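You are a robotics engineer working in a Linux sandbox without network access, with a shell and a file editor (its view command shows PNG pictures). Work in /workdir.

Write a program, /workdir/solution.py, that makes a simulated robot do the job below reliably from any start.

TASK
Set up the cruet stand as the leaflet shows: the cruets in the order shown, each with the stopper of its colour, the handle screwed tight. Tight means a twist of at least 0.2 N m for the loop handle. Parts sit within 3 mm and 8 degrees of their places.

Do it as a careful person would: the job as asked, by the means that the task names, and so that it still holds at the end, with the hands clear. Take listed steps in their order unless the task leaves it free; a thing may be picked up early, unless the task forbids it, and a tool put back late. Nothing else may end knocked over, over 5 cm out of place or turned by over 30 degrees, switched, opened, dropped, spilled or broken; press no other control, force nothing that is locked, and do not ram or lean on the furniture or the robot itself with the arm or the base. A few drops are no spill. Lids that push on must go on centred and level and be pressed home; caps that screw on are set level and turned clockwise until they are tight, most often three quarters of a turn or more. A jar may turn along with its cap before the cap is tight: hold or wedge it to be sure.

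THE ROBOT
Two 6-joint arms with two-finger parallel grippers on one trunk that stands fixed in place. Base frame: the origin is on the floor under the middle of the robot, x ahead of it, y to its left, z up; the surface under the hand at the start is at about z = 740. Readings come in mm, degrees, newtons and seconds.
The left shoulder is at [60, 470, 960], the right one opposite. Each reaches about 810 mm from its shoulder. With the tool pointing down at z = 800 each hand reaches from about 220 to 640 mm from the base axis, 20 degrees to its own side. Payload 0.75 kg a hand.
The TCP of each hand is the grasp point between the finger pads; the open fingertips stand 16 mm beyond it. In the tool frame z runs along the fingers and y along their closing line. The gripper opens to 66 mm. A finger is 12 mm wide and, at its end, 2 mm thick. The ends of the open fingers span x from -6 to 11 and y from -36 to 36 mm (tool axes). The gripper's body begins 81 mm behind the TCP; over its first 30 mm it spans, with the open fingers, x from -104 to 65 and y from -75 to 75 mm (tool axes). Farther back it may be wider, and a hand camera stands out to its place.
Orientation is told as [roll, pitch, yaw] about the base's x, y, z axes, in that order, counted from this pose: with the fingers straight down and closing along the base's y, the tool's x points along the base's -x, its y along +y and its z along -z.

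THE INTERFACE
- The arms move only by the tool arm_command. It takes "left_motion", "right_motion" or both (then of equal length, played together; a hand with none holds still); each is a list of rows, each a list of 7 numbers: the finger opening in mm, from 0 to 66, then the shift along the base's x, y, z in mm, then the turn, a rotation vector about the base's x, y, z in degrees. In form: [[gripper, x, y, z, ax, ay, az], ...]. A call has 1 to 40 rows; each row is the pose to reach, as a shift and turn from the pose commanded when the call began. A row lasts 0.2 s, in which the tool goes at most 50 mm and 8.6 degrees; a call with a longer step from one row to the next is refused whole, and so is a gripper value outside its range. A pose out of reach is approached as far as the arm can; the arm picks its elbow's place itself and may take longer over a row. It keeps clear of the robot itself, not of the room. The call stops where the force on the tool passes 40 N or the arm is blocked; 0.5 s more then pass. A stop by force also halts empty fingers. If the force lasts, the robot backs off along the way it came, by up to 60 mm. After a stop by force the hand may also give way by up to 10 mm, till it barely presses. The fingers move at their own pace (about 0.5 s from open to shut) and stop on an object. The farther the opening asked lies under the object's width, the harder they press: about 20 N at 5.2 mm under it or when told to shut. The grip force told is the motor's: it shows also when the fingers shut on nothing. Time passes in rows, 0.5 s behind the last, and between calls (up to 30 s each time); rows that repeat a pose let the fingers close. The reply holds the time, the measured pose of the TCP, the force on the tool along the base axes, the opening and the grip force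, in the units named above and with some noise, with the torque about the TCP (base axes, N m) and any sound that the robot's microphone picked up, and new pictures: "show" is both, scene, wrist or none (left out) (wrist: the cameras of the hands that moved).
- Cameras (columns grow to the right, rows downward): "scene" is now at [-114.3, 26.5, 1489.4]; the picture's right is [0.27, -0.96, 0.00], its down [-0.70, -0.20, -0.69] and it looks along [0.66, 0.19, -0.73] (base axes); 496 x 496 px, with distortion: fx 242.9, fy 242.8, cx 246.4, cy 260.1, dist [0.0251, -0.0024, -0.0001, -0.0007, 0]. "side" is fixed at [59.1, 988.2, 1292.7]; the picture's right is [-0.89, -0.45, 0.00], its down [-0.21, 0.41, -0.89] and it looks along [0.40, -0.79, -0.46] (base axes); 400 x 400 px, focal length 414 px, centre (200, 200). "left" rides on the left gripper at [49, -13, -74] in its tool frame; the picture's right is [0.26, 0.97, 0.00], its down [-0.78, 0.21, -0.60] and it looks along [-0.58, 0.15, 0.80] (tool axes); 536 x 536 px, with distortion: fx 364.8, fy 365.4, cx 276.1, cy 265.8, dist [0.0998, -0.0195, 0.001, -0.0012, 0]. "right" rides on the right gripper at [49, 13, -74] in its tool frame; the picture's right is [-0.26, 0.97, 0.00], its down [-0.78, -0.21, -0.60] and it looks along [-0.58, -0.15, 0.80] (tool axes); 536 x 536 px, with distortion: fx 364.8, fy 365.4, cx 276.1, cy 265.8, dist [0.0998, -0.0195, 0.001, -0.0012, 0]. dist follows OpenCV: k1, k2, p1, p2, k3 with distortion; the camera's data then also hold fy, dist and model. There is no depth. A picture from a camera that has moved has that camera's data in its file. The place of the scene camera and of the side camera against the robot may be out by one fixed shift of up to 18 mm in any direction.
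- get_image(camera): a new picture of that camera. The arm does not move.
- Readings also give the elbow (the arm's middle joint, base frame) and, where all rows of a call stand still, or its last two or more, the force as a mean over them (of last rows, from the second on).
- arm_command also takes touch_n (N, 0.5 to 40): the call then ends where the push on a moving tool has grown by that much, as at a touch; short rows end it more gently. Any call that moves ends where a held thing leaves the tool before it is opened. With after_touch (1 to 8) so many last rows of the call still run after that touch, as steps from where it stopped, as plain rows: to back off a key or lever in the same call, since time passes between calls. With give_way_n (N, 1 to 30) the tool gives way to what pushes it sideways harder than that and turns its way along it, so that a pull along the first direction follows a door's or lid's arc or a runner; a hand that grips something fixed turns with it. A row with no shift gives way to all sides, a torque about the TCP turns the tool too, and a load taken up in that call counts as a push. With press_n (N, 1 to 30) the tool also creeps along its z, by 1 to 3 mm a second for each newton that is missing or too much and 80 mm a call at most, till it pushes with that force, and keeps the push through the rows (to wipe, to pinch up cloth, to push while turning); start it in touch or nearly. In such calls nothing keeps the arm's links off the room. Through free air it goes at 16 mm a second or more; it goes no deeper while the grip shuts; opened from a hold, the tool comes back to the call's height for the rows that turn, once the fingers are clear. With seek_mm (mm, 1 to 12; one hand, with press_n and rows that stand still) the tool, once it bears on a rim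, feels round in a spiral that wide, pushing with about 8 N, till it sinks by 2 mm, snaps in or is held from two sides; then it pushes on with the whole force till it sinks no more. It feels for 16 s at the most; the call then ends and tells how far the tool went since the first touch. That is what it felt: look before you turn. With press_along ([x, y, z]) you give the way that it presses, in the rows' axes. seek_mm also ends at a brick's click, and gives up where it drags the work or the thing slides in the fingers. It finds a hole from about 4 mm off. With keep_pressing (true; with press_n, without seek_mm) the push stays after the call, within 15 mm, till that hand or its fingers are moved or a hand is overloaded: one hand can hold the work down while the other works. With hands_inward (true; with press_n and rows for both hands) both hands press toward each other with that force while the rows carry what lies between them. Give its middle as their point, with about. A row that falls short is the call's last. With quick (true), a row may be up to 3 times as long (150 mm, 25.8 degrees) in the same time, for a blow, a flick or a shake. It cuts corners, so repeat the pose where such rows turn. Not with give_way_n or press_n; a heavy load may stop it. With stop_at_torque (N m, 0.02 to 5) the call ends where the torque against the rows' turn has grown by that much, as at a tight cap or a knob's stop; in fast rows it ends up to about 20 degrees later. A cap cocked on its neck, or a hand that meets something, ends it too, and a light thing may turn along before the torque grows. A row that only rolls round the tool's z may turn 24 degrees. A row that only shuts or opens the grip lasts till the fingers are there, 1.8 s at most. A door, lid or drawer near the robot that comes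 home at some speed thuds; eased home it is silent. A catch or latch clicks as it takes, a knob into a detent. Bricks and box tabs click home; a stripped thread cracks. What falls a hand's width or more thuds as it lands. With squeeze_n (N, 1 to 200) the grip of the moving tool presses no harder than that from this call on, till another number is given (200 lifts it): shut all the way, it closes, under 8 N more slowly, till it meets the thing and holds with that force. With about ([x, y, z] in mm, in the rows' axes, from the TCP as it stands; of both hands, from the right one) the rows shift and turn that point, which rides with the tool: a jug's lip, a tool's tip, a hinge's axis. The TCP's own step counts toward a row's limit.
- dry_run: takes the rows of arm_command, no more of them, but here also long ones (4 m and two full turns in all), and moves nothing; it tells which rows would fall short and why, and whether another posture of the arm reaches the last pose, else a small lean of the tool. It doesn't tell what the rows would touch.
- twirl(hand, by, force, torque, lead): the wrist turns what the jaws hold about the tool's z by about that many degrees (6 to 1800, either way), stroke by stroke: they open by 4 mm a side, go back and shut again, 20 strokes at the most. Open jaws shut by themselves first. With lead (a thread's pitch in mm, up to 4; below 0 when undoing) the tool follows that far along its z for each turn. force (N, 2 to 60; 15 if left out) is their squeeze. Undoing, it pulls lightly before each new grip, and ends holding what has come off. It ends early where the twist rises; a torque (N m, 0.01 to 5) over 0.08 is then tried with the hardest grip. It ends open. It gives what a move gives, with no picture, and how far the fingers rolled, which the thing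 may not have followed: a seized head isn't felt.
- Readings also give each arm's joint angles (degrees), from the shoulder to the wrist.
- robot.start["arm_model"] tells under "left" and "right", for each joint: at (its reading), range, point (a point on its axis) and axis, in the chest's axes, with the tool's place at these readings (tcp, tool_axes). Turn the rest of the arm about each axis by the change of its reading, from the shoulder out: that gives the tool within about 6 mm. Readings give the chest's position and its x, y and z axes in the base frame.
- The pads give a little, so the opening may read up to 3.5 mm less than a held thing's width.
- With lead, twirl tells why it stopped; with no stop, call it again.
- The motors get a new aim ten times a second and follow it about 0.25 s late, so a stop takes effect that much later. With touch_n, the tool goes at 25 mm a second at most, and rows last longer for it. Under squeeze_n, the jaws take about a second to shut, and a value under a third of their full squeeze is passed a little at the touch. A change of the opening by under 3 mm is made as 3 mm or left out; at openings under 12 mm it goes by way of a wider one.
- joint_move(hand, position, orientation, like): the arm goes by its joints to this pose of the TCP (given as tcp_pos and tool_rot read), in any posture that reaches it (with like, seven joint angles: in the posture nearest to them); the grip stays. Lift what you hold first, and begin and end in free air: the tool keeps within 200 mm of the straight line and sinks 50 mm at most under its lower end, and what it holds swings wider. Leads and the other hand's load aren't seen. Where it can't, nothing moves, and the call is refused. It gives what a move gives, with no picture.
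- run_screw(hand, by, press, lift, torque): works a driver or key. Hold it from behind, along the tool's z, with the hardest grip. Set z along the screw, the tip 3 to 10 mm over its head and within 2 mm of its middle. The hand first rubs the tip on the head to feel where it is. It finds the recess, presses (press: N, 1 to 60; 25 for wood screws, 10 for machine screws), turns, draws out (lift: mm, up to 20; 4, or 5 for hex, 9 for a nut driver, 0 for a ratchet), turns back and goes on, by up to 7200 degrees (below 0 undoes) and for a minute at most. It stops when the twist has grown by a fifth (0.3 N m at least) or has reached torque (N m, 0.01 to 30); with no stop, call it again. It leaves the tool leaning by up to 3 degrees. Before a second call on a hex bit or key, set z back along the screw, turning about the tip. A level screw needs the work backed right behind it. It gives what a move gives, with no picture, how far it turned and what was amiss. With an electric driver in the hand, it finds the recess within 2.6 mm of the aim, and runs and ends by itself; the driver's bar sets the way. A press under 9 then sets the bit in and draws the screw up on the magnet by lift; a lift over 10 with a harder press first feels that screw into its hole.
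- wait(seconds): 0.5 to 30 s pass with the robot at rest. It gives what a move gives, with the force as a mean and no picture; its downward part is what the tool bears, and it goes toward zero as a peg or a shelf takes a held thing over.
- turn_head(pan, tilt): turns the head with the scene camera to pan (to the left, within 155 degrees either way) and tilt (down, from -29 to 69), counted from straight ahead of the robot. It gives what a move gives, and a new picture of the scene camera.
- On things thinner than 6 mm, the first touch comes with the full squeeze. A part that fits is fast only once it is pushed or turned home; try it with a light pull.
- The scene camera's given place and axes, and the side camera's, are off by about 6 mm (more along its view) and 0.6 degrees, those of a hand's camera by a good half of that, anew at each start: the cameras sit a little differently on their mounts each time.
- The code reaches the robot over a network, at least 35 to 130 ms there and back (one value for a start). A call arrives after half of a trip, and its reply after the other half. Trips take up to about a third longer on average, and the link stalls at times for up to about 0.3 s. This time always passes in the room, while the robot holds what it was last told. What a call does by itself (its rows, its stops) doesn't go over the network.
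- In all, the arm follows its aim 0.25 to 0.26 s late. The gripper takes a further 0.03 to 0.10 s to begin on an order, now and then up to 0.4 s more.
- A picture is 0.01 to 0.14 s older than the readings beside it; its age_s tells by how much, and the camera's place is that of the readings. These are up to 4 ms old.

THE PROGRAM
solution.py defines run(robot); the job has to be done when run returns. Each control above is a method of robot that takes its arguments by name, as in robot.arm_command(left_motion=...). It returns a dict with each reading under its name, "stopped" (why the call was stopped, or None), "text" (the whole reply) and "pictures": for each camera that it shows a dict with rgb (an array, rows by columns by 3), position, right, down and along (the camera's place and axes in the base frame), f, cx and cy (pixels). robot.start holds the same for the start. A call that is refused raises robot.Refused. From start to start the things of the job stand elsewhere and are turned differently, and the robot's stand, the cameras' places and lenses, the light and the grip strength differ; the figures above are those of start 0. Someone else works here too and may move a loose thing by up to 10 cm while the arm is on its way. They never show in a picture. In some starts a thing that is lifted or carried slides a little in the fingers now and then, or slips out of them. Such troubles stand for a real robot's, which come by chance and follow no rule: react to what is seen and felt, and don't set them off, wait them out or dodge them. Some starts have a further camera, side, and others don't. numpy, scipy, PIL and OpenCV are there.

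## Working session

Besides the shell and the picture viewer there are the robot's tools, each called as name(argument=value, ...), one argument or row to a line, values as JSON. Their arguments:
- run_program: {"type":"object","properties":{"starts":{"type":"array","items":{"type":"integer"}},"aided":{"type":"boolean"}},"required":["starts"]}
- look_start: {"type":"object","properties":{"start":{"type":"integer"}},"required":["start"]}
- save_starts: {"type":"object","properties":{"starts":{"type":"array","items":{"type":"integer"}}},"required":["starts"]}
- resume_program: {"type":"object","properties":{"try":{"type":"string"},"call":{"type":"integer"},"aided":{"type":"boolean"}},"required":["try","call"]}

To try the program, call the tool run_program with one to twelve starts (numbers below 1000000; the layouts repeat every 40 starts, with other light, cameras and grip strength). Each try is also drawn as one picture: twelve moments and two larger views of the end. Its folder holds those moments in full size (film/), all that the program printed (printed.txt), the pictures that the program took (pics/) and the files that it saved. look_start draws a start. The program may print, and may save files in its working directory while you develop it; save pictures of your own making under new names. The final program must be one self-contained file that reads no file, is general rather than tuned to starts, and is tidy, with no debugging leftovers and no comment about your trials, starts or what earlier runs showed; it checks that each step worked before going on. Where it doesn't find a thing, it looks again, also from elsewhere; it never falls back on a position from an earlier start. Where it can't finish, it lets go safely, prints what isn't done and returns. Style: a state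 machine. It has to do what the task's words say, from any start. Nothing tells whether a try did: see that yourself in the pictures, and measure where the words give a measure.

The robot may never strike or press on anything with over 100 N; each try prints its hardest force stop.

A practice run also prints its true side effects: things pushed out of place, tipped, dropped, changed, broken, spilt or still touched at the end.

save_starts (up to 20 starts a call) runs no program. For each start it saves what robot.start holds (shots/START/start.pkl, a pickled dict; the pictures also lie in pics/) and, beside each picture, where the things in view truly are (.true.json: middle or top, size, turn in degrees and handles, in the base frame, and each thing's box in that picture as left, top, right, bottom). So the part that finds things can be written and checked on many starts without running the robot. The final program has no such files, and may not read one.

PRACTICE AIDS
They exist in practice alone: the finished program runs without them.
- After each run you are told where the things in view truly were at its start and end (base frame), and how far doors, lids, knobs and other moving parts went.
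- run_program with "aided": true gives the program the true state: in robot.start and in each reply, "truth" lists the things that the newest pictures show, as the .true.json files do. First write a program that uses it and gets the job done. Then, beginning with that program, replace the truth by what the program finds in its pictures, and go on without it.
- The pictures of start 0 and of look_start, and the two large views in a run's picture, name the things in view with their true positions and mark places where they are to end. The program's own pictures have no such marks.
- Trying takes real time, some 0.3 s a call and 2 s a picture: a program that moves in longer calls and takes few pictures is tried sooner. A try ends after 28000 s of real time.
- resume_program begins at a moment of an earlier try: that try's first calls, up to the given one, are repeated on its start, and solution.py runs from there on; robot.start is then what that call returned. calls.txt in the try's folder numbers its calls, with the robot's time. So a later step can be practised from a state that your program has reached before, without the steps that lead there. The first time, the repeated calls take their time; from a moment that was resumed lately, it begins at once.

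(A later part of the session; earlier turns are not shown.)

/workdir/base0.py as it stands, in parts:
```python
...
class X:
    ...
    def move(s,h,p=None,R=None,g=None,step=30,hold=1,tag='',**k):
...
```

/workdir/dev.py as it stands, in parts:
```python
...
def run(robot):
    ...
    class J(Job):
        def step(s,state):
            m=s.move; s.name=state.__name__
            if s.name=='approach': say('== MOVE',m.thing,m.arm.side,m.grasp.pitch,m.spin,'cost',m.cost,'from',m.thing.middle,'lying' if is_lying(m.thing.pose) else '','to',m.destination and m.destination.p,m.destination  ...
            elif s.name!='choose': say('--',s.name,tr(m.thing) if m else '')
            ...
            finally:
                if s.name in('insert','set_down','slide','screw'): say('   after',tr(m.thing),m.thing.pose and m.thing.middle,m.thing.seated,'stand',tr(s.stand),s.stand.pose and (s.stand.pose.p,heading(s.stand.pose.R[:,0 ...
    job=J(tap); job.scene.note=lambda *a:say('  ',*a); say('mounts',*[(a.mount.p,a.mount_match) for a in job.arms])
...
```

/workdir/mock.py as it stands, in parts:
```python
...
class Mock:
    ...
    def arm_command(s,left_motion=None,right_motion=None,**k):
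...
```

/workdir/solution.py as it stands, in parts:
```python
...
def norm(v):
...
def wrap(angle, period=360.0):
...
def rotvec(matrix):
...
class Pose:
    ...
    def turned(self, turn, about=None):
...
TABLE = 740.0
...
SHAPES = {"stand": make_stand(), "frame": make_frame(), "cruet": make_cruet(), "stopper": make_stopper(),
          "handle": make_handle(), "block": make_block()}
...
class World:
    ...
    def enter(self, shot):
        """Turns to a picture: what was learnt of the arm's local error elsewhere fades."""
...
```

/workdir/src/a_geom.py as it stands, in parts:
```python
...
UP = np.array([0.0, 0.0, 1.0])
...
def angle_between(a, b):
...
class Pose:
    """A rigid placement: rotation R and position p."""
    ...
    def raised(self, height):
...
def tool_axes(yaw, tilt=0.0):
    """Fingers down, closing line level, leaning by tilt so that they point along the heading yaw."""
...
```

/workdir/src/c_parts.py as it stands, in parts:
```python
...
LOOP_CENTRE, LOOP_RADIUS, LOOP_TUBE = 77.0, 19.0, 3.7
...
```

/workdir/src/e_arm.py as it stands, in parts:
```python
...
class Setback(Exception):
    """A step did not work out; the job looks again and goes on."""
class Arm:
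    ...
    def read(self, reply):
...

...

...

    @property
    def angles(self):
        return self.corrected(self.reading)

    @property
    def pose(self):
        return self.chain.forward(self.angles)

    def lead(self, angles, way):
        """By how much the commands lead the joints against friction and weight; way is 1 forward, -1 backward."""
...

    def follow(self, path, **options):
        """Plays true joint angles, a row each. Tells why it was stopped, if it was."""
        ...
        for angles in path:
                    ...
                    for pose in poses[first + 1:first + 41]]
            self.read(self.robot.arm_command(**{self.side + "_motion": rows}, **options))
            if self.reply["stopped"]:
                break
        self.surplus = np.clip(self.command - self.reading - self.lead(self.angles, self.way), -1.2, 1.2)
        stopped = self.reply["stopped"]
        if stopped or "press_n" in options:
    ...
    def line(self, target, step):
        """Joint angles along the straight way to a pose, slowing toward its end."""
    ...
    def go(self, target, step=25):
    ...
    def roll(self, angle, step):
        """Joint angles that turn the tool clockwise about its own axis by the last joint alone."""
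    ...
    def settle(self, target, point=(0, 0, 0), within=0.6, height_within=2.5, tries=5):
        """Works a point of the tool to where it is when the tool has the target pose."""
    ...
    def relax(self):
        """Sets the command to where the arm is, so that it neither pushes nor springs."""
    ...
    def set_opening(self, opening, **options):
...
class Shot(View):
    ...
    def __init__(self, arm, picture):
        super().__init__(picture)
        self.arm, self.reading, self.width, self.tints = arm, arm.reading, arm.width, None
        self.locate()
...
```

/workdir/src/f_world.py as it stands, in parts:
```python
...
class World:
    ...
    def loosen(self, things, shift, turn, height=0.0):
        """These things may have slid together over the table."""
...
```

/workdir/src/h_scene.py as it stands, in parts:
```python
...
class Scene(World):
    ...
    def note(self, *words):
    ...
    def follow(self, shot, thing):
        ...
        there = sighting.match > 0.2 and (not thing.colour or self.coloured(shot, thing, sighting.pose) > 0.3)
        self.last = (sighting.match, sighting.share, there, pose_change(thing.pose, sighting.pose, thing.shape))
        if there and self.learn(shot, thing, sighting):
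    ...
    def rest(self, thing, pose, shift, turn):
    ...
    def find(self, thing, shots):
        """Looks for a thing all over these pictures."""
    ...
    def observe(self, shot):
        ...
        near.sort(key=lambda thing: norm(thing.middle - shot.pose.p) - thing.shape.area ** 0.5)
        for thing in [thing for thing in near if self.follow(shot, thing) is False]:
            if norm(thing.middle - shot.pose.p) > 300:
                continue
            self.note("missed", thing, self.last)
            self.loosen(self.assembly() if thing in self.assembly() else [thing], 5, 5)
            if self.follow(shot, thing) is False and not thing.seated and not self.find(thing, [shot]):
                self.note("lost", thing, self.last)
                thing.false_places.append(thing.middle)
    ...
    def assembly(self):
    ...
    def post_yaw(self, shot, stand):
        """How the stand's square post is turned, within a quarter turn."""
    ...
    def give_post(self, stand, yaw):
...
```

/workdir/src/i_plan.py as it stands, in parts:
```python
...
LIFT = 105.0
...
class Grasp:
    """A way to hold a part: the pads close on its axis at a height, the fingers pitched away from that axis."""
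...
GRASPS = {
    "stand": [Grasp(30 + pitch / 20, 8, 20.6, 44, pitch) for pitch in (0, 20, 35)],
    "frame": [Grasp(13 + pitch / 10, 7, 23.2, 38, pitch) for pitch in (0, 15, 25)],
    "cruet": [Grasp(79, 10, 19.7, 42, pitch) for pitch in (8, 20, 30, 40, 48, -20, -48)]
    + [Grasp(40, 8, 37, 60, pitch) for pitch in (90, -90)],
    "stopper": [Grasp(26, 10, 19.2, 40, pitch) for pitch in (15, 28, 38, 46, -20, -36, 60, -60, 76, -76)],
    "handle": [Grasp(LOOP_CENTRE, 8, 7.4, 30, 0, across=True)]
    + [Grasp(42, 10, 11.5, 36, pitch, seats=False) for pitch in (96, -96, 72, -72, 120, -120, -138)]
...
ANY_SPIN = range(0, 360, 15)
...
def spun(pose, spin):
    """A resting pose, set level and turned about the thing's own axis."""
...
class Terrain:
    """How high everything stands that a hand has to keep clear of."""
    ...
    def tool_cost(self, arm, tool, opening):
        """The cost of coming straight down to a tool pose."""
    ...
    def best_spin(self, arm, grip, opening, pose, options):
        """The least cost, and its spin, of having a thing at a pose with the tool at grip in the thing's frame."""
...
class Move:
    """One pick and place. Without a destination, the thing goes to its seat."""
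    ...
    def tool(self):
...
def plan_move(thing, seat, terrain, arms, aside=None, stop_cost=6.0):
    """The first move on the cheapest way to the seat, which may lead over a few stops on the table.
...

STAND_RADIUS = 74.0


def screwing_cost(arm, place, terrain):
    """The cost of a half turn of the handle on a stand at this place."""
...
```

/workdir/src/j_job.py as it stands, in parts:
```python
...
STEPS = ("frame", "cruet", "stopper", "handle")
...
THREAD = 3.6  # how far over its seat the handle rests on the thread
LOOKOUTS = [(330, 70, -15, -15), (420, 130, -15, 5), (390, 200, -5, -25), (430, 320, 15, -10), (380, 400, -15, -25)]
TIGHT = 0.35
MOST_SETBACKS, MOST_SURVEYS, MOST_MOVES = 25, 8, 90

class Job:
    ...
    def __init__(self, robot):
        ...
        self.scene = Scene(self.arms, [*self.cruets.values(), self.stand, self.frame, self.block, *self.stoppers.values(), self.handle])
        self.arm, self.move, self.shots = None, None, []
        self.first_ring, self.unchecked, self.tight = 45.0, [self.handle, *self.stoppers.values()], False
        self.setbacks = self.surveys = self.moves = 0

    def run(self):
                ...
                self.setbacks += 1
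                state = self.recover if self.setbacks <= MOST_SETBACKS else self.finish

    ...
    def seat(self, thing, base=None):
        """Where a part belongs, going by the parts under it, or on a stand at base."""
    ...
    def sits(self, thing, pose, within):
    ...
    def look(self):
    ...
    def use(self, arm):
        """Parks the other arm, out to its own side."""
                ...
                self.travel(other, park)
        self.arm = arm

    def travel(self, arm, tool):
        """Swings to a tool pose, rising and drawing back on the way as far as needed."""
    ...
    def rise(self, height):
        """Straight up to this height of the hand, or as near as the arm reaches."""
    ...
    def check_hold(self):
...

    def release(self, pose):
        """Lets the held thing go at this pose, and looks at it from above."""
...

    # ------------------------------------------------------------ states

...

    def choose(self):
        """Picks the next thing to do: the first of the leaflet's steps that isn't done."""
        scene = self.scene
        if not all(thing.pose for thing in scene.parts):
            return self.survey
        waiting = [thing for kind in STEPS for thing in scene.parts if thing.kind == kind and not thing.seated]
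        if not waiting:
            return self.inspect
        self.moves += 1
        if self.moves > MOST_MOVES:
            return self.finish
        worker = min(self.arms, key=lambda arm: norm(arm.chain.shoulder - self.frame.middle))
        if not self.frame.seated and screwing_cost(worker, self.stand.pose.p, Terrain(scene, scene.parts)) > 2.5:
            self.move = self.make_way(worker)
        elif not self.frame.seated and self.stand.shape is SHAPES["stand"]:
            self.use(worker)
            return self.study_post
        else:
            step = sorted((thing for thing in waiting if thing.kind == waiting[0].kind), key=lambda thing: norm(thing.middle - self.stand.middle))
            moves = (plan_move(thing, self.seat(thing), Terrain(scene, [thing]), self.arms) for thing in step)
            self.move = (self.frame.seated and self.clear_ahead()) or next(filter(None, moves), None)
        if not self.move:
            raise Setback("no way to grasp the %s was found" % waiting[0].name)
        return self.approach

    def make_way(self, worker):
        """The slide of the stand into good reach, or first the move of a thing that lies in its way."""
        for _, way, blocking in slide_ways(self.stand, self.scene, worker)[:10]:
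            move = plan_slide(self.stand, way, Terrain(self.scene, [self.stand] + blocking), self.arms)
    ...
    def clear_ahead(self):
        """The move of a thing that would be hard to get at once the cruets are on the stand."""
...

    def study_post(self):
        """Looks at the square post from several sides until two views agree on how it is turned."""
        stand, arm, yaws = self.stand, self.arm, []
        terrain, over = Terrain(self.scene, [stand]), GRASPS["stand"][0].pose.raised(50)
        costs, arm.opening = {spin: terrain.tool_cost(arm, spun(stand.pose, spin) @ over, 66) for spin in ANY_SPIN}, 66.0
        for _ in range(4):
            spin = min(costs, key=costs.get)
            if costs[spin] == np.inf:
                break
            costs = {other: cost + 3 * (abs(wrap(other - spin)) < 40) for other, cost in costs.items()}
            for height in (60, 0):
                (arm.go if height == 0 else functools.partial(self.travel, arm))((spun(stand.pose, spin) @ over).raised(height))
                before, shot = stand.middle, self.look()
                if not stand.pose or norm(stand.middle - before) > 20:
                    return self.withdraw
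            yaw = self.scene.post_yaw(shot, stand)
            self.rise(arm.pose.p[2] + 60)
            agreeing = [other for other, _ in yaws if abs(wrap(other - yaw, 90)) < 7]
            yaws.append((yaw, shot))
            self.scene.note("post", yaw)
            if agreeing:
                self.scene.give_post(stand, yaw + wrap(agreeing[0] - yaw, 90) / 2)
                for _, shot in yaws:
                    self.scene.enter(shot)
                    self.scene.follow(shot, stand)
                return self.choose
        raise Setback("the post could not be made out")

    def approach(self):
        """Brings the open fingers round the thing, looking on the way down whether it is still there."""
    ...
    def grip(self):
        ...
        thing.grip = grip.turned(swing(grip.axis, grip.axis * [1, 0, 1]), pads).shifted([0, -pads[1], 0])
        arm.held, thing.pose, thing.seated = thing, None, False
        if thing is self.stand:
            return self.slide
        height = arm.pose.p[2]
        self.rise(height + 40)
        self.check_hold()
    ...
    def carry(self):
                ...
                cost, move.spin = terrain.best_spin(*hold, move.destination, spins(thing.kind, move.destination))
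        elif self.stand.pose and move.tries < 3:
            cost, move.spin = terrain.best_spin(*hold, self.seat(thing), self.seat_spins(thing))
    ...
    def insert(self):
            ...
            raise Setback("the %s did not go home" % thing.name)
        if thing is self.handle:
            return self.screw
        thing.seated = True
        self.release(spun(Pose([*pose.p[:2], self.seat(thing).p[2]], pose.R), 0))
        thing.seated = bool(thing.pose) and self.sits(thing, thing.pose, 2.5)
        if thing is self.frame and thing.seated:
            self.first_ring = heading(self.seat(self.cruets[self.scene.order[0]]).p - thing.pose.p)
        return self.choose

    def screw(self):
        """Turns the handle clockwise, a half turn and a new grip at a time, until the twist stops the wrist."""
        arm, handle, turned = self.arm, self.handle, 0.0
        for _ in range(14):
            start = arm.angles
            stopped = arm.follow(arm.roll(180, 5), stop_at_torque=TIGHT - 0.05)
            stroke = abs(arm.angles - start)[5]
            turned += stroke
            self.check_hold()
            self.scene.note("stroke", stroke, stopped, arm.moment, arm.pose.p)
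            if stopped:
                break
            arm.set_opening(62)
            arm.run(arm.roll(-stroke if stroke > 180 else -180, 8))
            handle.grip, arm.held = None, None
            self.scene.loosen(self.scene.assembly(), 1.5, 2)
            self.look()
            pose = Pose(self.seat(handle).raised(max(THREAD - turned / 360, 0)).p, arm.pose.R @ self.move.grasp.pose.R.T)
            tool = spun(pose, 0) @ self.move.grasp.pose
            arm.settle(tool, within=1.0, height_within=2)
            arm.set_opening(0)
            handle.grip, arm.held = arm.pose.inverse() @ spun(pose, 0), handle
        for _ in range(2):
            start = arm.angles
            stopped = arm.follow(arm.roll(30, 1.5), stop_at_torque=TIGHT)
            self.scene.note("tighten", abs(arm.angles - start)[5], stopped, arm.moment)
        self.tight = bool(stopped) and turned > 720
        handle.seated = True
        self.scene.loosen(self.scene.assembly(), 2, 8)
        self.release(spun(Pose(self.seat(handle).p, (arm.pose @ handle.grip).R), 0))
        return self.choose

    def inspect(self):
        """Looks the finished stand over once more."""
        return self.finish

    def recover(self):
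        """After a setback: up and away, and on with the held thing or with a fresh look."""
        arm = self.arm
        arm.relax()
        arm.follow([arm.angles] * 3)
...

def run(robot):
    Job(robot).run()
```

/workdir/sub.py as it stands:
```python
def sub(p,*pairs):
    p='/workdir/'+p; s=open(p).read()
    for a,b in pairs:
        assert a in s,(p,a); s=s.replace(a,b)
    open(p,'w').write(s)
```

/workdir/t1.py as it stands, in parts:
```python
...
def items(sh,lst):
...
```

```bash
cd /workdir
cat > p.py <<'E'
from sub import sub
import re
sub('src/i_plan.py',("Grasp(LOOP_CENTRE, 8, 7.4, 30, 0, across=True)","Grasp(LOOP_CENTRE, 8, 5.2, 30, 0, across=True)"))
s=open('src/j_job.py').read()
i=s.index("    def screw(self):"); j=s.index("    def recover(self):")
s=s[:i]+'''    def screw(self):
        """One clockwise stroke of the wrist with the handle, to the end of its half turn or until the twist grows."""
        arm, thread = self.arm, self.thread
        stopped = thread.turn(max(thread.room(), 5), 5, stop_at_torque=TIGHT - 0.1)
        self.check_hold()
        self.scene.note("stroke", thread.turned, bool(stopped), thread.twist(), arm.width, arm.pose.p)
        if stopped or thread.twist() > TIGHT / 2:
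            return self.tighten
        thread.idle_torques.append(thread.torque())
        if thread.turned > 360 * (THREAD + 2):
            raise Setback("the handle turns without taking the thread")
        return self.regrip

    def regrip(self):
        """Lets the handle go, winds the wrist back by a half turn and takes the loop again."""
        arm, handle, grasp = self.arm, self.handle, self.move.grasp
        pose = spun(Pose(self.seat(handle).raised(max(THREAD - self.thread.turned / 360, 0)).p, (arm.pose @ handle.grip).R), 0)
        arm.set_opening(62)
        arm.held = None
        self.scene.rest(handle, pose, 1.5, 5)
        self.scene.loosen(self.scene.assembly() + [handle], 1.5, 2)
        arm.run(arm.roll(-180, 8))
        self.look()
        if not handle.pose or not self.sits(handle, handle.pose, 2.5):
            raise Setback("the handle is not on the stud")
        self.move.spin = 180 * (handle.pose.R[:, 0] @ arm.pose.R @ grasp.pose.R[0] < 0)
        arm.settle(self.move.tool(), within=1.0, height_within=2.5)
        self.close()
        return self.screw

    def tighten(self):
        """Turns on by small steps until the wrist feels a twist well over what the task asks."""
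        arm, handle, thread = self.arm, self.handle, self.thread
        for _ in range(9):
            thread.turn(4, 2)
            self.check_hold()
            self.scene.note("tighten", thread.turned, thread.twist(), arm.width)
            if thread.twist() > TIGHT:
                break
        else:
            return self.screw if thread.room() > 20 else self.regrip
        arm.relax()
        self.scene.loosen(self.scene.assembly(), 2, 4)
        self.look()
        pose = arm.pose @ handle.grip
        self.scene.note("tight", pose.p - self.seat(handle).p, angle_between(pose.axis, UP))
        if thread.turned < 360 and not self.sits(handle, pose, 2 - THREAD):
            thread.turn(-thread.turned - 20, 5)
            raise Setback("the handle jams on the thread")
        handle.seated = True
        self.release(spun(Pose(self.seat(handle).p, pose.R), 0))
        return self.choose

    def inspect(self):
        """Looks the finished stand over from two sides."""
        scene, seen = self.scene, set()
        terrain, over = Terrain(scene), Pose([0, 0, 215], tool_axes(0))
        for spin in self.viewpoints(terrain, over, 70)[:2]:
            self.travel(self.arm, spun(self.stand.pose, spin) @ over)
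            seen.update(self.look().found)
            if not self.stand.pose:
                return self.choose
        for thing in scene.parts:
            if thing.colour and thing.pose:
                self.scene.note("inspect", thing, thing in seen, thing.pose.p - self.seat(thing).p, angle_between(thing.pose.axis, UP))
                thing.seated = self.sits(thing, thing.pose, 2.8)
        return self.finish if all(thing.seated for thing in scene.parts if thing is not self.stand) else self.choose

'''+s[j:]
open('src/j_job.py','w').write(s)
E
python3 p.py; grep -n "def sub" -A12 sub.py
```

```text
1:def sub(p,*pairs):
2-    p='/workdir/'+p; s=open(p).read()
3-    for a,b in pairs:
4-        assert a in s,(p,a); s=s.replace(a,b)
5-    open(p,'w').write(s)
```

```bash
cd /workdir && cat > p.py <<'E'
from sub import sub
s=open('src/j_job.py').read()
def rep(a,b,new):
    global s
    i=s.index(a); j=s.index(b,i); s=s[:i]+new+s[j:]
rep("    def screw(self):","def run(robot)",'''    def turn_handle(self, angle, step, **options):
        before = self.arm.wound
        stopped = self.arm.follow(self.arm.roll(angle, step), **options)
        self.turned += self.arm.wound - before
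        self.check_hold()
        return stopped

    def twist(self):
        """The torque against the clockwise turn, less what the wrist's friction makes of it."""
        return -self.arm.moment @ self.arm.pose.axis - np.median(self.frictions)

    def screw(self):
        """One clockwise stroke of the wrist with the handle, to its end or until the twist grows."""
        arm = self.arm
        pressing = {"press_n": 6} if self.turned > 360 * (THREAD + 1.5) else {}
        stopped = self.turn_handle(max(STROKE_END - arm.wound, 5), 5, stop_at_torque=TIGHT - 0.1, **pressing)
        self.scene.note("stroke", self.turned, bool(stopped), self.twist(), arm.width, arm.pose.p)
        if stopped or self.twist() > TIGHT / 2:
            return self.tighten
        self.frictions.append(-arm.moment @ arm.pose.axis)
        return self.regrip if self.turned < 360 * 3 * THREAD else self.finish

    def regrip(self):
        """Lets the handle go, winds the wrist back by a half turn and takes the loop again."""
        arm, handle, move = self.arm, self.handle, self.move
        pose = Pose(self.seat(handle).raised(max(THREAD - self.turned / 360, 0)).p, (arm.pose @ handle.grip).R)
        self.let_go(spun(pose, 0), 62)
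        arm.run(arm.roll(-180, 8))
        self.scene.loosen(self.scene.assembly(), 1.5, 2)
        self.look()
        move.spin = min((0, 180), key=lambda spin: norm(rotvec((spun(handle.pose, spin) @ move.grasp.pose).R @ arm.pose.R.T)))
        arm.settle(move.tool(), within=1.0, height_within=2.5)
        return self.grip

    def tighten(self):
        """Turns on by small steps until the wrist feels a twist well over what the task asks."""
        arm, handle = self.arm, self.handle
        while self.twist() < TIGHT:
            if arm.wound > STROKE_END + 35:
                return self.regrip
            before = self.turned
            if self.turn_handle(4, 2) or self.turned < before + 0.5:
                raise Setback("the wrist does not turn")
            self.scene.note("tighten", self.turned, self.twist(), arm.width)
        arm.relax()
        self.scene.loosen(self.scene.assembly(), 2, 4)
        self.look()
        pose = arm.pose @ handle.grip
        self.scene.note("tight", pose.p - self.seat(handle).p, angle_between(pose.axis, UP))
        if self.turned < 360 * (THREAD - 2) and not self.sits(handle, pose, 2 - THREAD):
            self.turn_handle(-min(self.turned + 30, arm.wound + 150), 5)
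            raise Setback("the handle jams on the thread")
        self.tight = True
        self.release(spun(Pose(self.seat(handle).p, pose.R), 0))
        return self.choose

    def inspect(self):
        """Looks the finished stand over from two sides."""
        verdicts = []
        for tool in self.viewpoints(Pose([0, 0, 205], tool_axes(0)), 2):
            self.travel(self.arm, tool)
            verdicts.append(self.look().verdicts)
        for thing in (*self.cruets.values(), *self.stoppers.values()):
            seen = [verdict.get(thing) for verdict in verdicts]
            self.scene.note("inspect", thing, tuple(seen), thing.pose.p - self.seat(thing).p, angle_between(thing.pose.axis, UP))
            thing.seated = self.sits(thing, thing.pose, 3)
            if seen == [False, False]:
                thing.pose, thing.seated = None, False
        return self.choose if self.waiting() else self.finish

    def recover(self):
        """After a setback: up and away, and on with the held thing or with a fresh look."""
        arm, thing = self.arm, self.arm.held
        arm.relax()
        arm.set_opening(arm.opening)
        if thing and (thing is self.stand or thing.seated):
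            self.let_go(spun(arm.pose @ thing.grip, 0), self.move.grasp.opening)
        elif thing and arm.width < self.move.grasp.width / 3:
            arm.held = None
        self.rise(max(TABLE + 190, min(arm.pose.p[2] + 70, 990)))
        self.scene.loosen(self.scene.assembly(), 2, 2)
        if not arm.held:
            arm.set_opening(66.0)
        if self.scene.clutter is None:
            return self.survey
        self.look()
        return self.carry if arm.held else self.choose

    def finish(self):
        """Lets go of whatever is still held where it finds a rest, takes the hands away and tells how things stand."""
        undone = ["the %s is not in its place" % thing.name for thing in self.waiting()]
        undone += ["the handle is not tight"] * (not self.tight)
        print("Not done: " + "; ".join(undone) if undone else "The cruet stand is set up.")
        with contextlib.suppress(Setback):
            if self.arm.held:
                self.arm.follow(self.arm.line(Pose([*self.arm.pose.p[:2], TABLE + 20], self.arm.pose.R), 4), touch_n=10)
                self.arm.set_opening(62)
                self.arm.held = None
            self.rise(TABLE + 210)
            self.use(None)


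''')
rep("    def release(self, pose):","    # ------------------------------------------------------------ states",'''    def let_go(self, pose, opening):
        arm, thing = self.arm, self.arm.held
        arm.set_opening(opening)
        arm.held = None
        self.scene.rest(thing, pose, 2, 5)
        self.scene.loosen([thing], 0, 0, 1.5 * thing.seated)

    def release(self, pose):
        """Lets the held thing go at this pose, and looks at it from above."""
        self.arm.relax()
        self.let_go(pose, self.move.grasp.opening)
        height = self.arm.pose.p[2]
        self.rise(height + 45)
        self.arm.set_opening(66.0)
        self.look()
        self.rise(height + LIFT)

    def waiting(self):
        return [thing for kind in STEPS for thing in self.scene.parts if thing.kind == kind and not thing.seated]

    def viewpoints(self, over, count):
        """Tool poses over the stand, the easiest first, each turned well away from those before it."""
        terrain = Terrain(self.scene, [self.stand])
        costs = {spin: terrain.tool_cost(self.arm, spun(self.stand.pose, spin) @ over, 66) for spin in ANY_SPIN}
        while count and self.stand.pose and min(costs.values()) < np.inf:
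            count, spin = count - 1, min(costs, key=costs.get)
            costs = {other: cost + 3 * (abs(wrap(other - spin)) < 50) for other, cost in costs.items()}
            yield spun(self.stand.pose, spin) @ over

''')
rep("    def choose(self):","    def make_way",'''    def choose(self):
        """Picks the next thing to do: the first of the leaflet's steps that isn't done."""
        scene, waiting = self.scene, self.waiting()
        self.moves += 1
        if self.moves > MOST_MOVES or self.setbacks > MOST_SETBACKS:
            return self.finish
        if not all(thing.pose for thing in scene.parts):
            return self.survey
        if self.tight and not waiting:
            return self.inspect
        worker = min(self.arms, key=lambda arm: norm(arm.chain.shoulder - self.frame.middle))
        if not waiting:
            self.move = plan_turn(self.handle, Terrain(scene, [self.handle]), self.arms)
        elif not self.frame.seated and screwing_cost(worker, self.stand.pose.p, Terrain(scene, scene.parts)) > 2.5:
            self.move = self.make_way(worker)
        elif not self.frame.seated and self.stand.shape is SHAPES["stand"]:
            self.use(worker)
            return self.study_post
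        else:
            step = [thing for thing in waiting if thing.kind == waiting[0].kind]
            step.sort(key=lambda thing: norm(thing.middle - self.stand.middle))
            moves = (plan_move(thing, self.seat(thing), Terrain(scene, [thing]), self.arms) for thing in step)
            self.move = (self.frame.seated and self.clear_ahead()) or next(filter(None, moves), None)
        if not self.move:
            raise Setback("no way to grasp the %s was found" % (waiting + [self.handle])[0].name)
        return self.approach

''')
rep("    def study_post(self):","    def approach",'''    def study_post(self):
        """Looks at the square post from several sides until two views agree on how it is turned."""
        stand, arm, yaws, place = self.stand, self.arm, [], self.stand.middle
        arm.opening = 66.0
        for tool in self.viewpoints(GRASPS["stand"][0].pose.raised(50), 4):
            self.travel(arm, tool.raised(60))
            self.look()
            if not stand.pose or norm(stand.middle - place) > 20:
                return self.choose
            arm.go(tool)
            shot = self.look()
            self.rise(tool.p[2] + 60)
            if not stand.pose:
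                return self.choose
            yaw = self.scene.post_yaw(shot, stand)
            agreeing = [other for other, _ in yaws if abs(wrap(other - yaw, 90)) < 7]
            yaws.append((yaw, shot))
            self.scene.note("post", yaw)
            if agreeing:
                self.scene.give_post(stand, yaw + wrap(agreeing[0] - yaw, 90) / 2)
                for _, shot in yaws:
                    self.scene.enter(shot)
                    self.scene.follow(shot, stand)
                return self.choose
        raise Setback("the post could not be made out")

''')
open('src/j_job.py','w').write(s)
sub('src/j_job.py',
("TIGHT = 0.35\n","TIGHT, STROKE_END = 0.35, 100.0\n"),
("self.arm, self.move, self.shots = None, None, []","self.arm, self.move, self.shots = self.arms[0], None, []"),
("""        self.first_ring, self.unchecked, self.tight = 45.0, [self.handle, *self.stoppers.values()], False
""","""        self.first_ring, self.unchecked = 45.0, [self.handle, *self.stoppers.values()]
        self.tight, self.turned, self.frictions = False, 0.0, [0.1]
"""),
("self.recover if self.setbacks <= MOST_SETBACKS else self.finish","self.recover if self.setbacks < MOST_SETBACKS + 6 else self.finish"),
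("""        self.arm = arm

""","""        self.arm = arm or self.arm

"""),
("""        arm.held, thing.pose, thing.seated = thing, None, False
        if thing is self.stand:
            return self.slide
        height = arm.pose.p[2]
""","""        arm.held, thing.pose = thing, None
        if thing is self.stand or thing.seated:
            return self.slide if thing is self.stand else self.screw
        height = arm.pose.p[2]
"""),
("elif self.stand.pose and move.tries < 3:","elif self.stand.pose and move.tries < 3 and self.setbacks <= MOST_SETBACKS:"),
("""        if thing is self.handle:
            return self.screw
        thing.seated = True
""","""        thing.seated = True
        if thing is self.handle:
            self.turned = 0.0
            return self.screw
"""),
)
sub('src/h_scene.py',
("""        for thing in [thing for thing in near if self.follow(shot, thing) is False]:
            if norm(thing.middle - shot.pose.p) > 300:
                continue
""","""        shot.verdicts = {thing: self.follow(shot, thing) for thing in near}
        for thing in near:
            if shot.verdicts[thing] is not False or norm(thing.middle - shot.pose.p) > 300:
                continue
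"""),
("""            if self.follow(shot, thing) is False and not thing.seated and not self.find(thing, [shot]):
""","""            shot.verdicts[thing] = self.follow(shot, thing)
            if shot.verdicts[thing] is False and not thing.seated and not self.find(thing, [shot]):
"""),
("        self.last = (sighting.match","        thing.last = (sighting.match"),
("\"missed\", thing, self.last","\"missed\", thing, thing.last"),("\"lost\", thing, self.last","\"lost\", thing, thing.last"))
sub('src/e_arm.py',
("self.arm, self.reading, self.width, self.tints = arm, arm.reading, arm.width, None","self.arm, self.reading, self.width, self.tints, self.verdicts = arm, arm.reading, arm.width, None, {}"),
("""    def lead(self, angles, way):""",'''    @property
    def wound(self):
        """How far the last joint is turned clockwise."""
        return self.chain.sign * self.angles[5]

    def lead(self, angles, way):'''),
("""            self.read(self.robot.arm_command(**{self.side + "_motion": rows}, **options))
""","""            try:
                self.read(self.robot.arm_command(**{self.side + "_motion": rows}, **options))
            except self.robot.Refused as refusal:
                raise Setback("a move was refused: %s" % refusal) from refusal
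"""))
sub('src/i_plan.py',
("STAND_RADIUS = 74.0\n",'''def plan_turn(handle, terrain, arms):
    """The best hold on the loop of a handle that is on the stud."""
    grasp = GRASPS["handle"][0]
    holds = [(*terrain.best_spin(arm, grasp.pose, grasp.opening, handle.pose, (0, 180)), arm) for arm in arms]
    cost, spin, arm = min(holds, key=lambda hold: hold[0])
    return Move(handle, arm, grasp, spin, None, cost) if cost < np.inf else None


STAND_RADIUS = 74.0
'''))
sub('dev.py',("('insert','set_down','slide','screw')","('insert','set_down','slide','tighten')"))
E
python3 p.py && ./build.sh dev.py && python3 -c "import ast;ast.parse(open('solution.py').read())"
```

```text
(no output)
```

run_program(
  starts=[1,4,5,6],
  aided=true,
)

```text
start 1: the program ran to its end; ended at 793 s after 585 calls; force stops 0; side effects: none; picture: runs/022_start1/film.png
truly, at the start (base frame, mm): cruet stand middle [568.0, 199.0, 778.0], turned 105.0 degrees; ring frame middle [553.0, 413.0, 751.0], turned -153.0 degrees; pink cruet middle [415.0, -117.0, 785.0], turned -141.0 degrees; pink stopper middle [429.0, 179.0, 759.0], turned 169.0 degrees; green cruet middle [658.0, -130.0, 785.0], turned 110.0 degrees; green stopper middle [405.0, 93.0, 759.0], turned -111.0 degrees; yellow cruet middle [398.0, -206.0, 785.0], turned 20.0 degrees; yellow stopper middle [608.0, -201.0, 759.0], turned -135.0 degrees; blue cruet middle [571.0, 53.0, 785.0], turned 170.0 degrees; blue stopper middle [554.0, -150.0, 750.0], turned -91.0 degrees; loop handle middle [385.0, 323.0, 749.0], turned 15.0 degrees; drilled stopper block middle [502.0, -73.0, 752.0], turned -89.0 degrees
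truly, at the end (base frame, mm): cruet stand middle [535.0, 223.0, 778.0], turned 104.0 degrees; ring frame middle [536.0, 223.0, 793.0], turned 105.0 degrees; pink cruet middle [495.0, 246.0, 801.0], turned -52.0 degrees; pink stopper middle [495.0, 246.0, 851.0], turned 94.0 degrees; green cruet middle [513.0, 182.0, 801.0], turned 158.0 degrees; green stopper middle [513.0, 182.0, 851.0], turned -68.0 degrees; yellow cruet middle [576.0, 200.0, 801.0], turned 124.0 degrees; yellow stopper middle [576.0, 200.0, 851.0], turned -89.0 degrees; blue cruet middle [559.0, 264.0, 801.0], turned -137.0 degrees; blue stopper middle [554.0, -150.0, 750.0], turned -91.0 degrees; loop handle middle [385.0, 323.0, 749.0], turned 15.0 degrees; medium tree tier middle [460.0, -550.0, 769.0], turned -79.0 degrees; large tree tier middle [550.0, -390.0, 770.0], turned -79.0 degrees; pointed tree top middle [610.0, -550.0, 771.0], turned -79.0 degrees
Setback: the green cruet did not go home
Setback: the green stopper did not go home
Setback: no way to grasp the blue stopper was found
Setback: no way to grasp the blue stopper was found
Setback: no way to grasp the blue stopper was found
Setback: no way to grasp the blue stopper was found
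Setback: no way to grasp the blue stopper was found
Setback: no way to grasp the blue stopper was found
Setback: no way to grasp the blue stopper was found
Setback: no way to grasp the blue stopper was found
Setback: no way to grasp the blue stopper was found
Setback: no way to grasp the blue stopper was found
Setback: no way to grasp the blue stopper was found
Setback: no way to grasp the blue stopper was found
Setback: no way to grasp the blue stopper was found
Setback: no way to grasp the blue stopper was found
Setback: no way to grasp the blue stopper was found
Setback: no way to grasp the blue stopper was found
Setback: no way to grasp the blue stopper was found
Setback: no way to grasp the blue stopper was found
Setback: no way to grasp the blue stopper was found
Setback: no way to grasp the blue stopper was found
Setback: no way to grasp the blue stopper was found
Setback: no way to grasp the blue stopper was found
Setback: no way to grasp the blue stopper was found
Setback: no way to grasp the blue stopper was found
Not done: the blue stopper is not in its place; the handle is not in its place; the handle is not tight
calls 585 pics 133 clock 793 real 482 moves 38 surveys 1

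start 4: the program ran to its end; ended at 884 s after 597 calls; force stops 0; side effects: none; picture: runs/022_start4/film.png
truly, at the start (base frame, mm): cruet stand middle [471.0, 93.0, 778.0], turned -76.0 degrees; ring frame middle [496.0, 320.0, 751.0], turned 62.0 degrees; pink cruet middle [413.0, -124.0, 785.0], turned -57.0 degrees; pink stopper middle [286.0, -288.0, 750.0], turned -81.0 degrees; green cruet middle [333.0, 62.0, 785.0], turned -120.0 degrees; green stopper middle [497.0, -57.0, 759.0], turned 73.0 degrees; yellow cruet middle [468.0, -195.0, 785.0], turned -86.0 degrees; yellow stopper middle [282.0, -171.0, 759.0], turned 86.0 degrees; blue cruet middle [319.0, 140.0, 785.0], turned -22.0 degrees; blue stopper middle [424.0, -347.0, 759.0], turned -6.0 degrees; loop handle middle [339.0, 251.0, 749.0], turned 121.0 degrees; drilled stopper block middle [345.0, -175.0, 752.0], turned -90.0 degrees; cruet leaflet middle [727.0, 281.0, 873.0], turned -91.0 degrees; candelabra leaflet middle [726.0, -149.0, 873.0], turned 90.0 degrees
truly, at the end (base frame, mm): cruet stand middle [442.0, 128.0, 778.0], turned -77.0 degrees; ring frame middle [442.0, 128.0, 793.0], turned 15.0 degrees; pink cruet middle [402.0, 152.0, 801.0], turned 5.0 degrees; pink stopper middle [286.0, -288.0, 750.0], turned -81.0 degrees; green cruet middle [418.0, 88.0, 801.0], turned -110.0 degrees; green stopper middle [418.0, 88.0, 851.0], turned 133.0 degrees; yellow cruet middle [482.0, 105.0, 801.0], turned -35.0 degrees; yellow stopper middle [482.0, 105.0, 851.0], turned 71.0 degrees; blue cruet middle [465.0, 169.0, 801.0], turned -38.0 degrees; blue stopper middle [424.0, -347.0, 759.0], turned -6.0 degrees; loop handle middle [339.0, 251.0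, 749.0], turned 121.0 degrees; large tree tier middle [450.0, -490.0, 770.0], turned -79.0 degrees; medium tree tier middle [360.0, -650.0, 769.0], turned -79.0 degrees; pointed tree top middle [510.0, -650.0, 771.0], turned -79.0 degrees; drilled stopper block middle [345.0, -175.0, 752.0], turned -90.0 degrees; tree leaflet middle [724.0, -581.0, 873.0], turned -90.0 degrees
Setback: the right arm was stopped: stopped in row 6 (right hand): the held thing left the tool; the commanded pose is now the measured one
Setback: the right arm did not get there
Setback: the right arm did not get there
Setback: the right arm did not get there
Setback: the right arm did not get there
Setback: the right arm did not get there
Setback: the right arm did not get there
Setback: the right arm did not get there
Setback: the right arm did not get there
Setback: the right arm did not get there
Setback: the right arm did not get there
Setback: the right arm did not get there
Setback: the right arm did not get there
Setback: the right arm did not get there
Setback: the right arm did not get there
Setback: the right arm did not get there
Setback: the right arm did not get there
Setback: the right arm did not get there
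Setback: the right arm did not get there
Setback: the right arm did not get there
Setback: the right arm did not get there
Setback: the right arm did not get there
Setback: the right arm did not get there
Setback: the right arm did not get there
Setback: the right arm did not get there
Setback: the right arm did not get there
Not done: the blue stopper is not in its place; the pink stopper is not in its place; the handle is not in its place; the handle is not tight
calls 597 pics 147 clock 884 real 497 moves 38 surveys 2

start 5: the program ran to its end; ended at 1338 s after 786 calls; force stops 0; side effects: none; picture: runs/022_start5/film.png
truly, at the start (base frame, mm): cruet stand middle [523.0, -42.0, 778.0], turned 6.0 degrees; ring frame middle [532.0, 121.0, 751.0], turned -179.0 degrees; pink cruet middle [454.0, -206.0, 785.0], turned 93.0 degrees; pink stopper middle [288.0, 1.0, 759.0], turned 164.0 degrees; green cruet middle [416.0, -287.0, 785.0], turned -116.0 degrees; green stopper middle [400.0, -57.0, 759.0], turned 11.0 degrees; yellow cruet middle [580.0, -164.0, 785.0], turned -93.0 degrees; yellow stopper middle [478.0, -275.0, 759.0], turned 36.0 degrees; blue cruet middle [394.0, 87.0, 785.0], turned -59.0 degrees; blue stopper middle [350.0, 15.0, 759.0], turned 154.0 degrees; loop handle middle [460.0, 270.0, 749.0], turned -120.0 degrees; drilled stopper block middle [345.0, -225.0, 752.0], turned -90.0 degrees; candelabra leaflet middle [726.0, -199.0, 873.0], turned 90.0 degrees; large tree tier middle [450.0, -540.0, 770.0], turned -79.0 degrees
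truly, at the end (base frame, mm): cruet stand middle [424.0, 112.0, 778.0], turned -4.0 degrees; ring frame middle [425.0, 112.0, 793.0], turned 86.0 degrees; pink cruet middle [394.0, 146.0, 801.0], turned -169.0 degrees; pink stopper middle [394.0, 147.0, 851.0], turned 83.0 degrees; green cruet middle [391.0, 82.0, 801.0], turned 176.0 degrees; green stopper middle [390.0, 82.0, 851.0], turned 20.0 degrees; yellow cruet middle [456.0, 77.0, 801.0], turned -19.0 degrees; yellow stopper middle [456.0, 77.0, 851.0], turned 165.0 degrees; blue cruet middle [459.0, 143.0, 801.0], turned 87.0 degrees; blue stopper middle [459.0, 144.0, 851.0], turned 73.0 degrees; loop handle middle [424.0, 112.0, 855.0], turned 177.0 degrees; large tree tier middle [450.0, -540.0, 770.0], turned -79.0 degrees; drilled stopper block middle [345.0, -225.0, 752.0], turned -90.0 degrees; medium tree tier middle [360.0, -700.0, 769.0], turned -79.0 degrees; pointed tree top middle [510.0, -700.0, 771.0], turned -79.0 degrees; cruet leaflet middle [724.0, 229.0, 873.0], turned -90.0 degrees
Setback: the frame did not go home
Setback: the left arm was stopped: stopped in row 7 (left hand): the held thing left the tool; the commanded pose is now the measured one
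Setback: the handle did not go home
Setback: the handle did not go home
Setback: the handle did not go home
The cruet stand is set up.
calls 786 pics 182 clock 1338 real 840 moves 27 surveys 2

start 6: the program ran to its end; ended at 447 s after 338 calls; force stops 0; side effects: none; picture: runs/022_start6/film.png
truly, at the start (base frame, mm): cruet stand middle [416.0, 114.0, 778.0], turned -92.0 degrees; ring frame middle [408.0, 378.0, 751.0], turned -78.0 degrees; pink cruet middle [546.0, -180.0, 785.0], turned 58.0 degrees; pink stopper middle [266.0, -42.0, 759.0], turned 104.0 degrees; green cruet middle [550.0, 140.0, 785.0], turned -32.0 degrees; green stopper middle [487.0, -291.0, 759.0], turned 64.0 degrees; yellow cruet middle [294.0, -159.0, 785.0], turned 70.0 degrees; yellow stopper middle [300.0, 16.0, 759.0], turned -79.0 degrees; blue cruet middle [300.0, 118.0, 785.0], turned -78.0 degrees; blue stopper middle [349.0, -25.0, 750.0], turned 2.0 degrees; loop handle middle [535.0, -28.0, 749.0], turned -118.0 degrees; drilled stopper block middle [364.0, -152.0, 752.0], turned -88.0 degrees; large tree tier middle [450.0, -440.0, 770.0], turned -79.0 degrees; candelabra leaflet middle [726.0, -99.0, 873.0], turned 90.0 degrees
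truly, at the end (base frame, mm): cruet stand middle [416.0, 114.0, 778.0], turned -92.0 degrees; ring frame middle [416.0, 114.0, 793.0], turned 87.0 degrees; pink cruet middle [386.0, 149.0, 801.0], turned 170.0 degrees; pink stopper middle [266.0, -42.0, 759.0], turned 104.0 degrees; green cruet middle [381.0, 82.0, 801.0], turned -7.0 degrees; green stopper middle [487.0, -291.0, 759.0], turned 64.0 degrees; yellow cruet middle [292.0, -228.0, 759.0], turned 177.0 degrees; yellow stopper middle [300.0, 16.0, 759.0], turned -79.0 degrees; blue cruet middle [451.0, 145.0, 801.0], turned -23.0 degrees; blue stopper middle [349.0, -25.0, 750.0], turned 2.0 degrees; loop handle middle [535.0, -28.0, 749.0], turned -118.0 degrees; large tree tier middle [450.0, -440.0, 770.0], turned -79.0 degrees; medium tree tier middle [360.0, -600.0, 769.0], turned -79.0 degrees; pointed tree top middle [510.0, -600.0, 771.0], turned -79.0 degrees; drilled stopper block middle [364.0, -152.0, 752.0], turned -88.0 degrees; tree leaflet middle [723.0, -531.0, 873.0], turned -90.0 degrees
Setback: the fingers closed to 0.0 mm on the yellow cruet
Setback: no way to grasp the yellow cruet was found
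Setback: no way to grasp the yellow cruet was found
Setback: no way to grasp the yellow cruet was found
Setback: no way to grasp the yellow cruet was found
Setback: no way to grasp the yellow cruet was found
Setback: no way to grasp the yellow cruet was found
Setback: no way to grasp the yellow cruet was found
Setback: no way to grasp the yellow cruet was found
Setback: no way to grasp the yellow cruet was found
Setback: no way to grasp the yellow cruet was found
Setback: no way to grasp the yellow cruet was found
Setback: no way to grasp the yellow cruet was found
Setback: the right arm did not get there
Setback: no way to grasp the yellow cruet was found
Setback: no way to grasp the yellow cruet was found
Setback: no way to grasp the yellow cruet was found
Setback: no way to grasp the yellow cruet was found
Setback: no way to grasp the yellow cruet was found
Setback: no way to grasp the yellow cruet was found
Setback: no way to grasp the yellow cruet was found
Setback: no way to grasp the yellow cruet was found
Setback: no way to grasp the yellow cruet was found
Setback: no way to grasp the yellow cruet was found
Setback: no way to grasp the yellow cruet was found
Setback: no way to grasp the yellow cruet was found
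Not done: the yellow cruet is not in its place; the blue stopper is not in its place; the yellow stopper is not in its place; the green stopper is not in its place; the pink stopper is not in its place; the handle is not in its place; the handle is not tight
calls 338 pics 77 clock 447 real 252 moves 32 surveys 1
```

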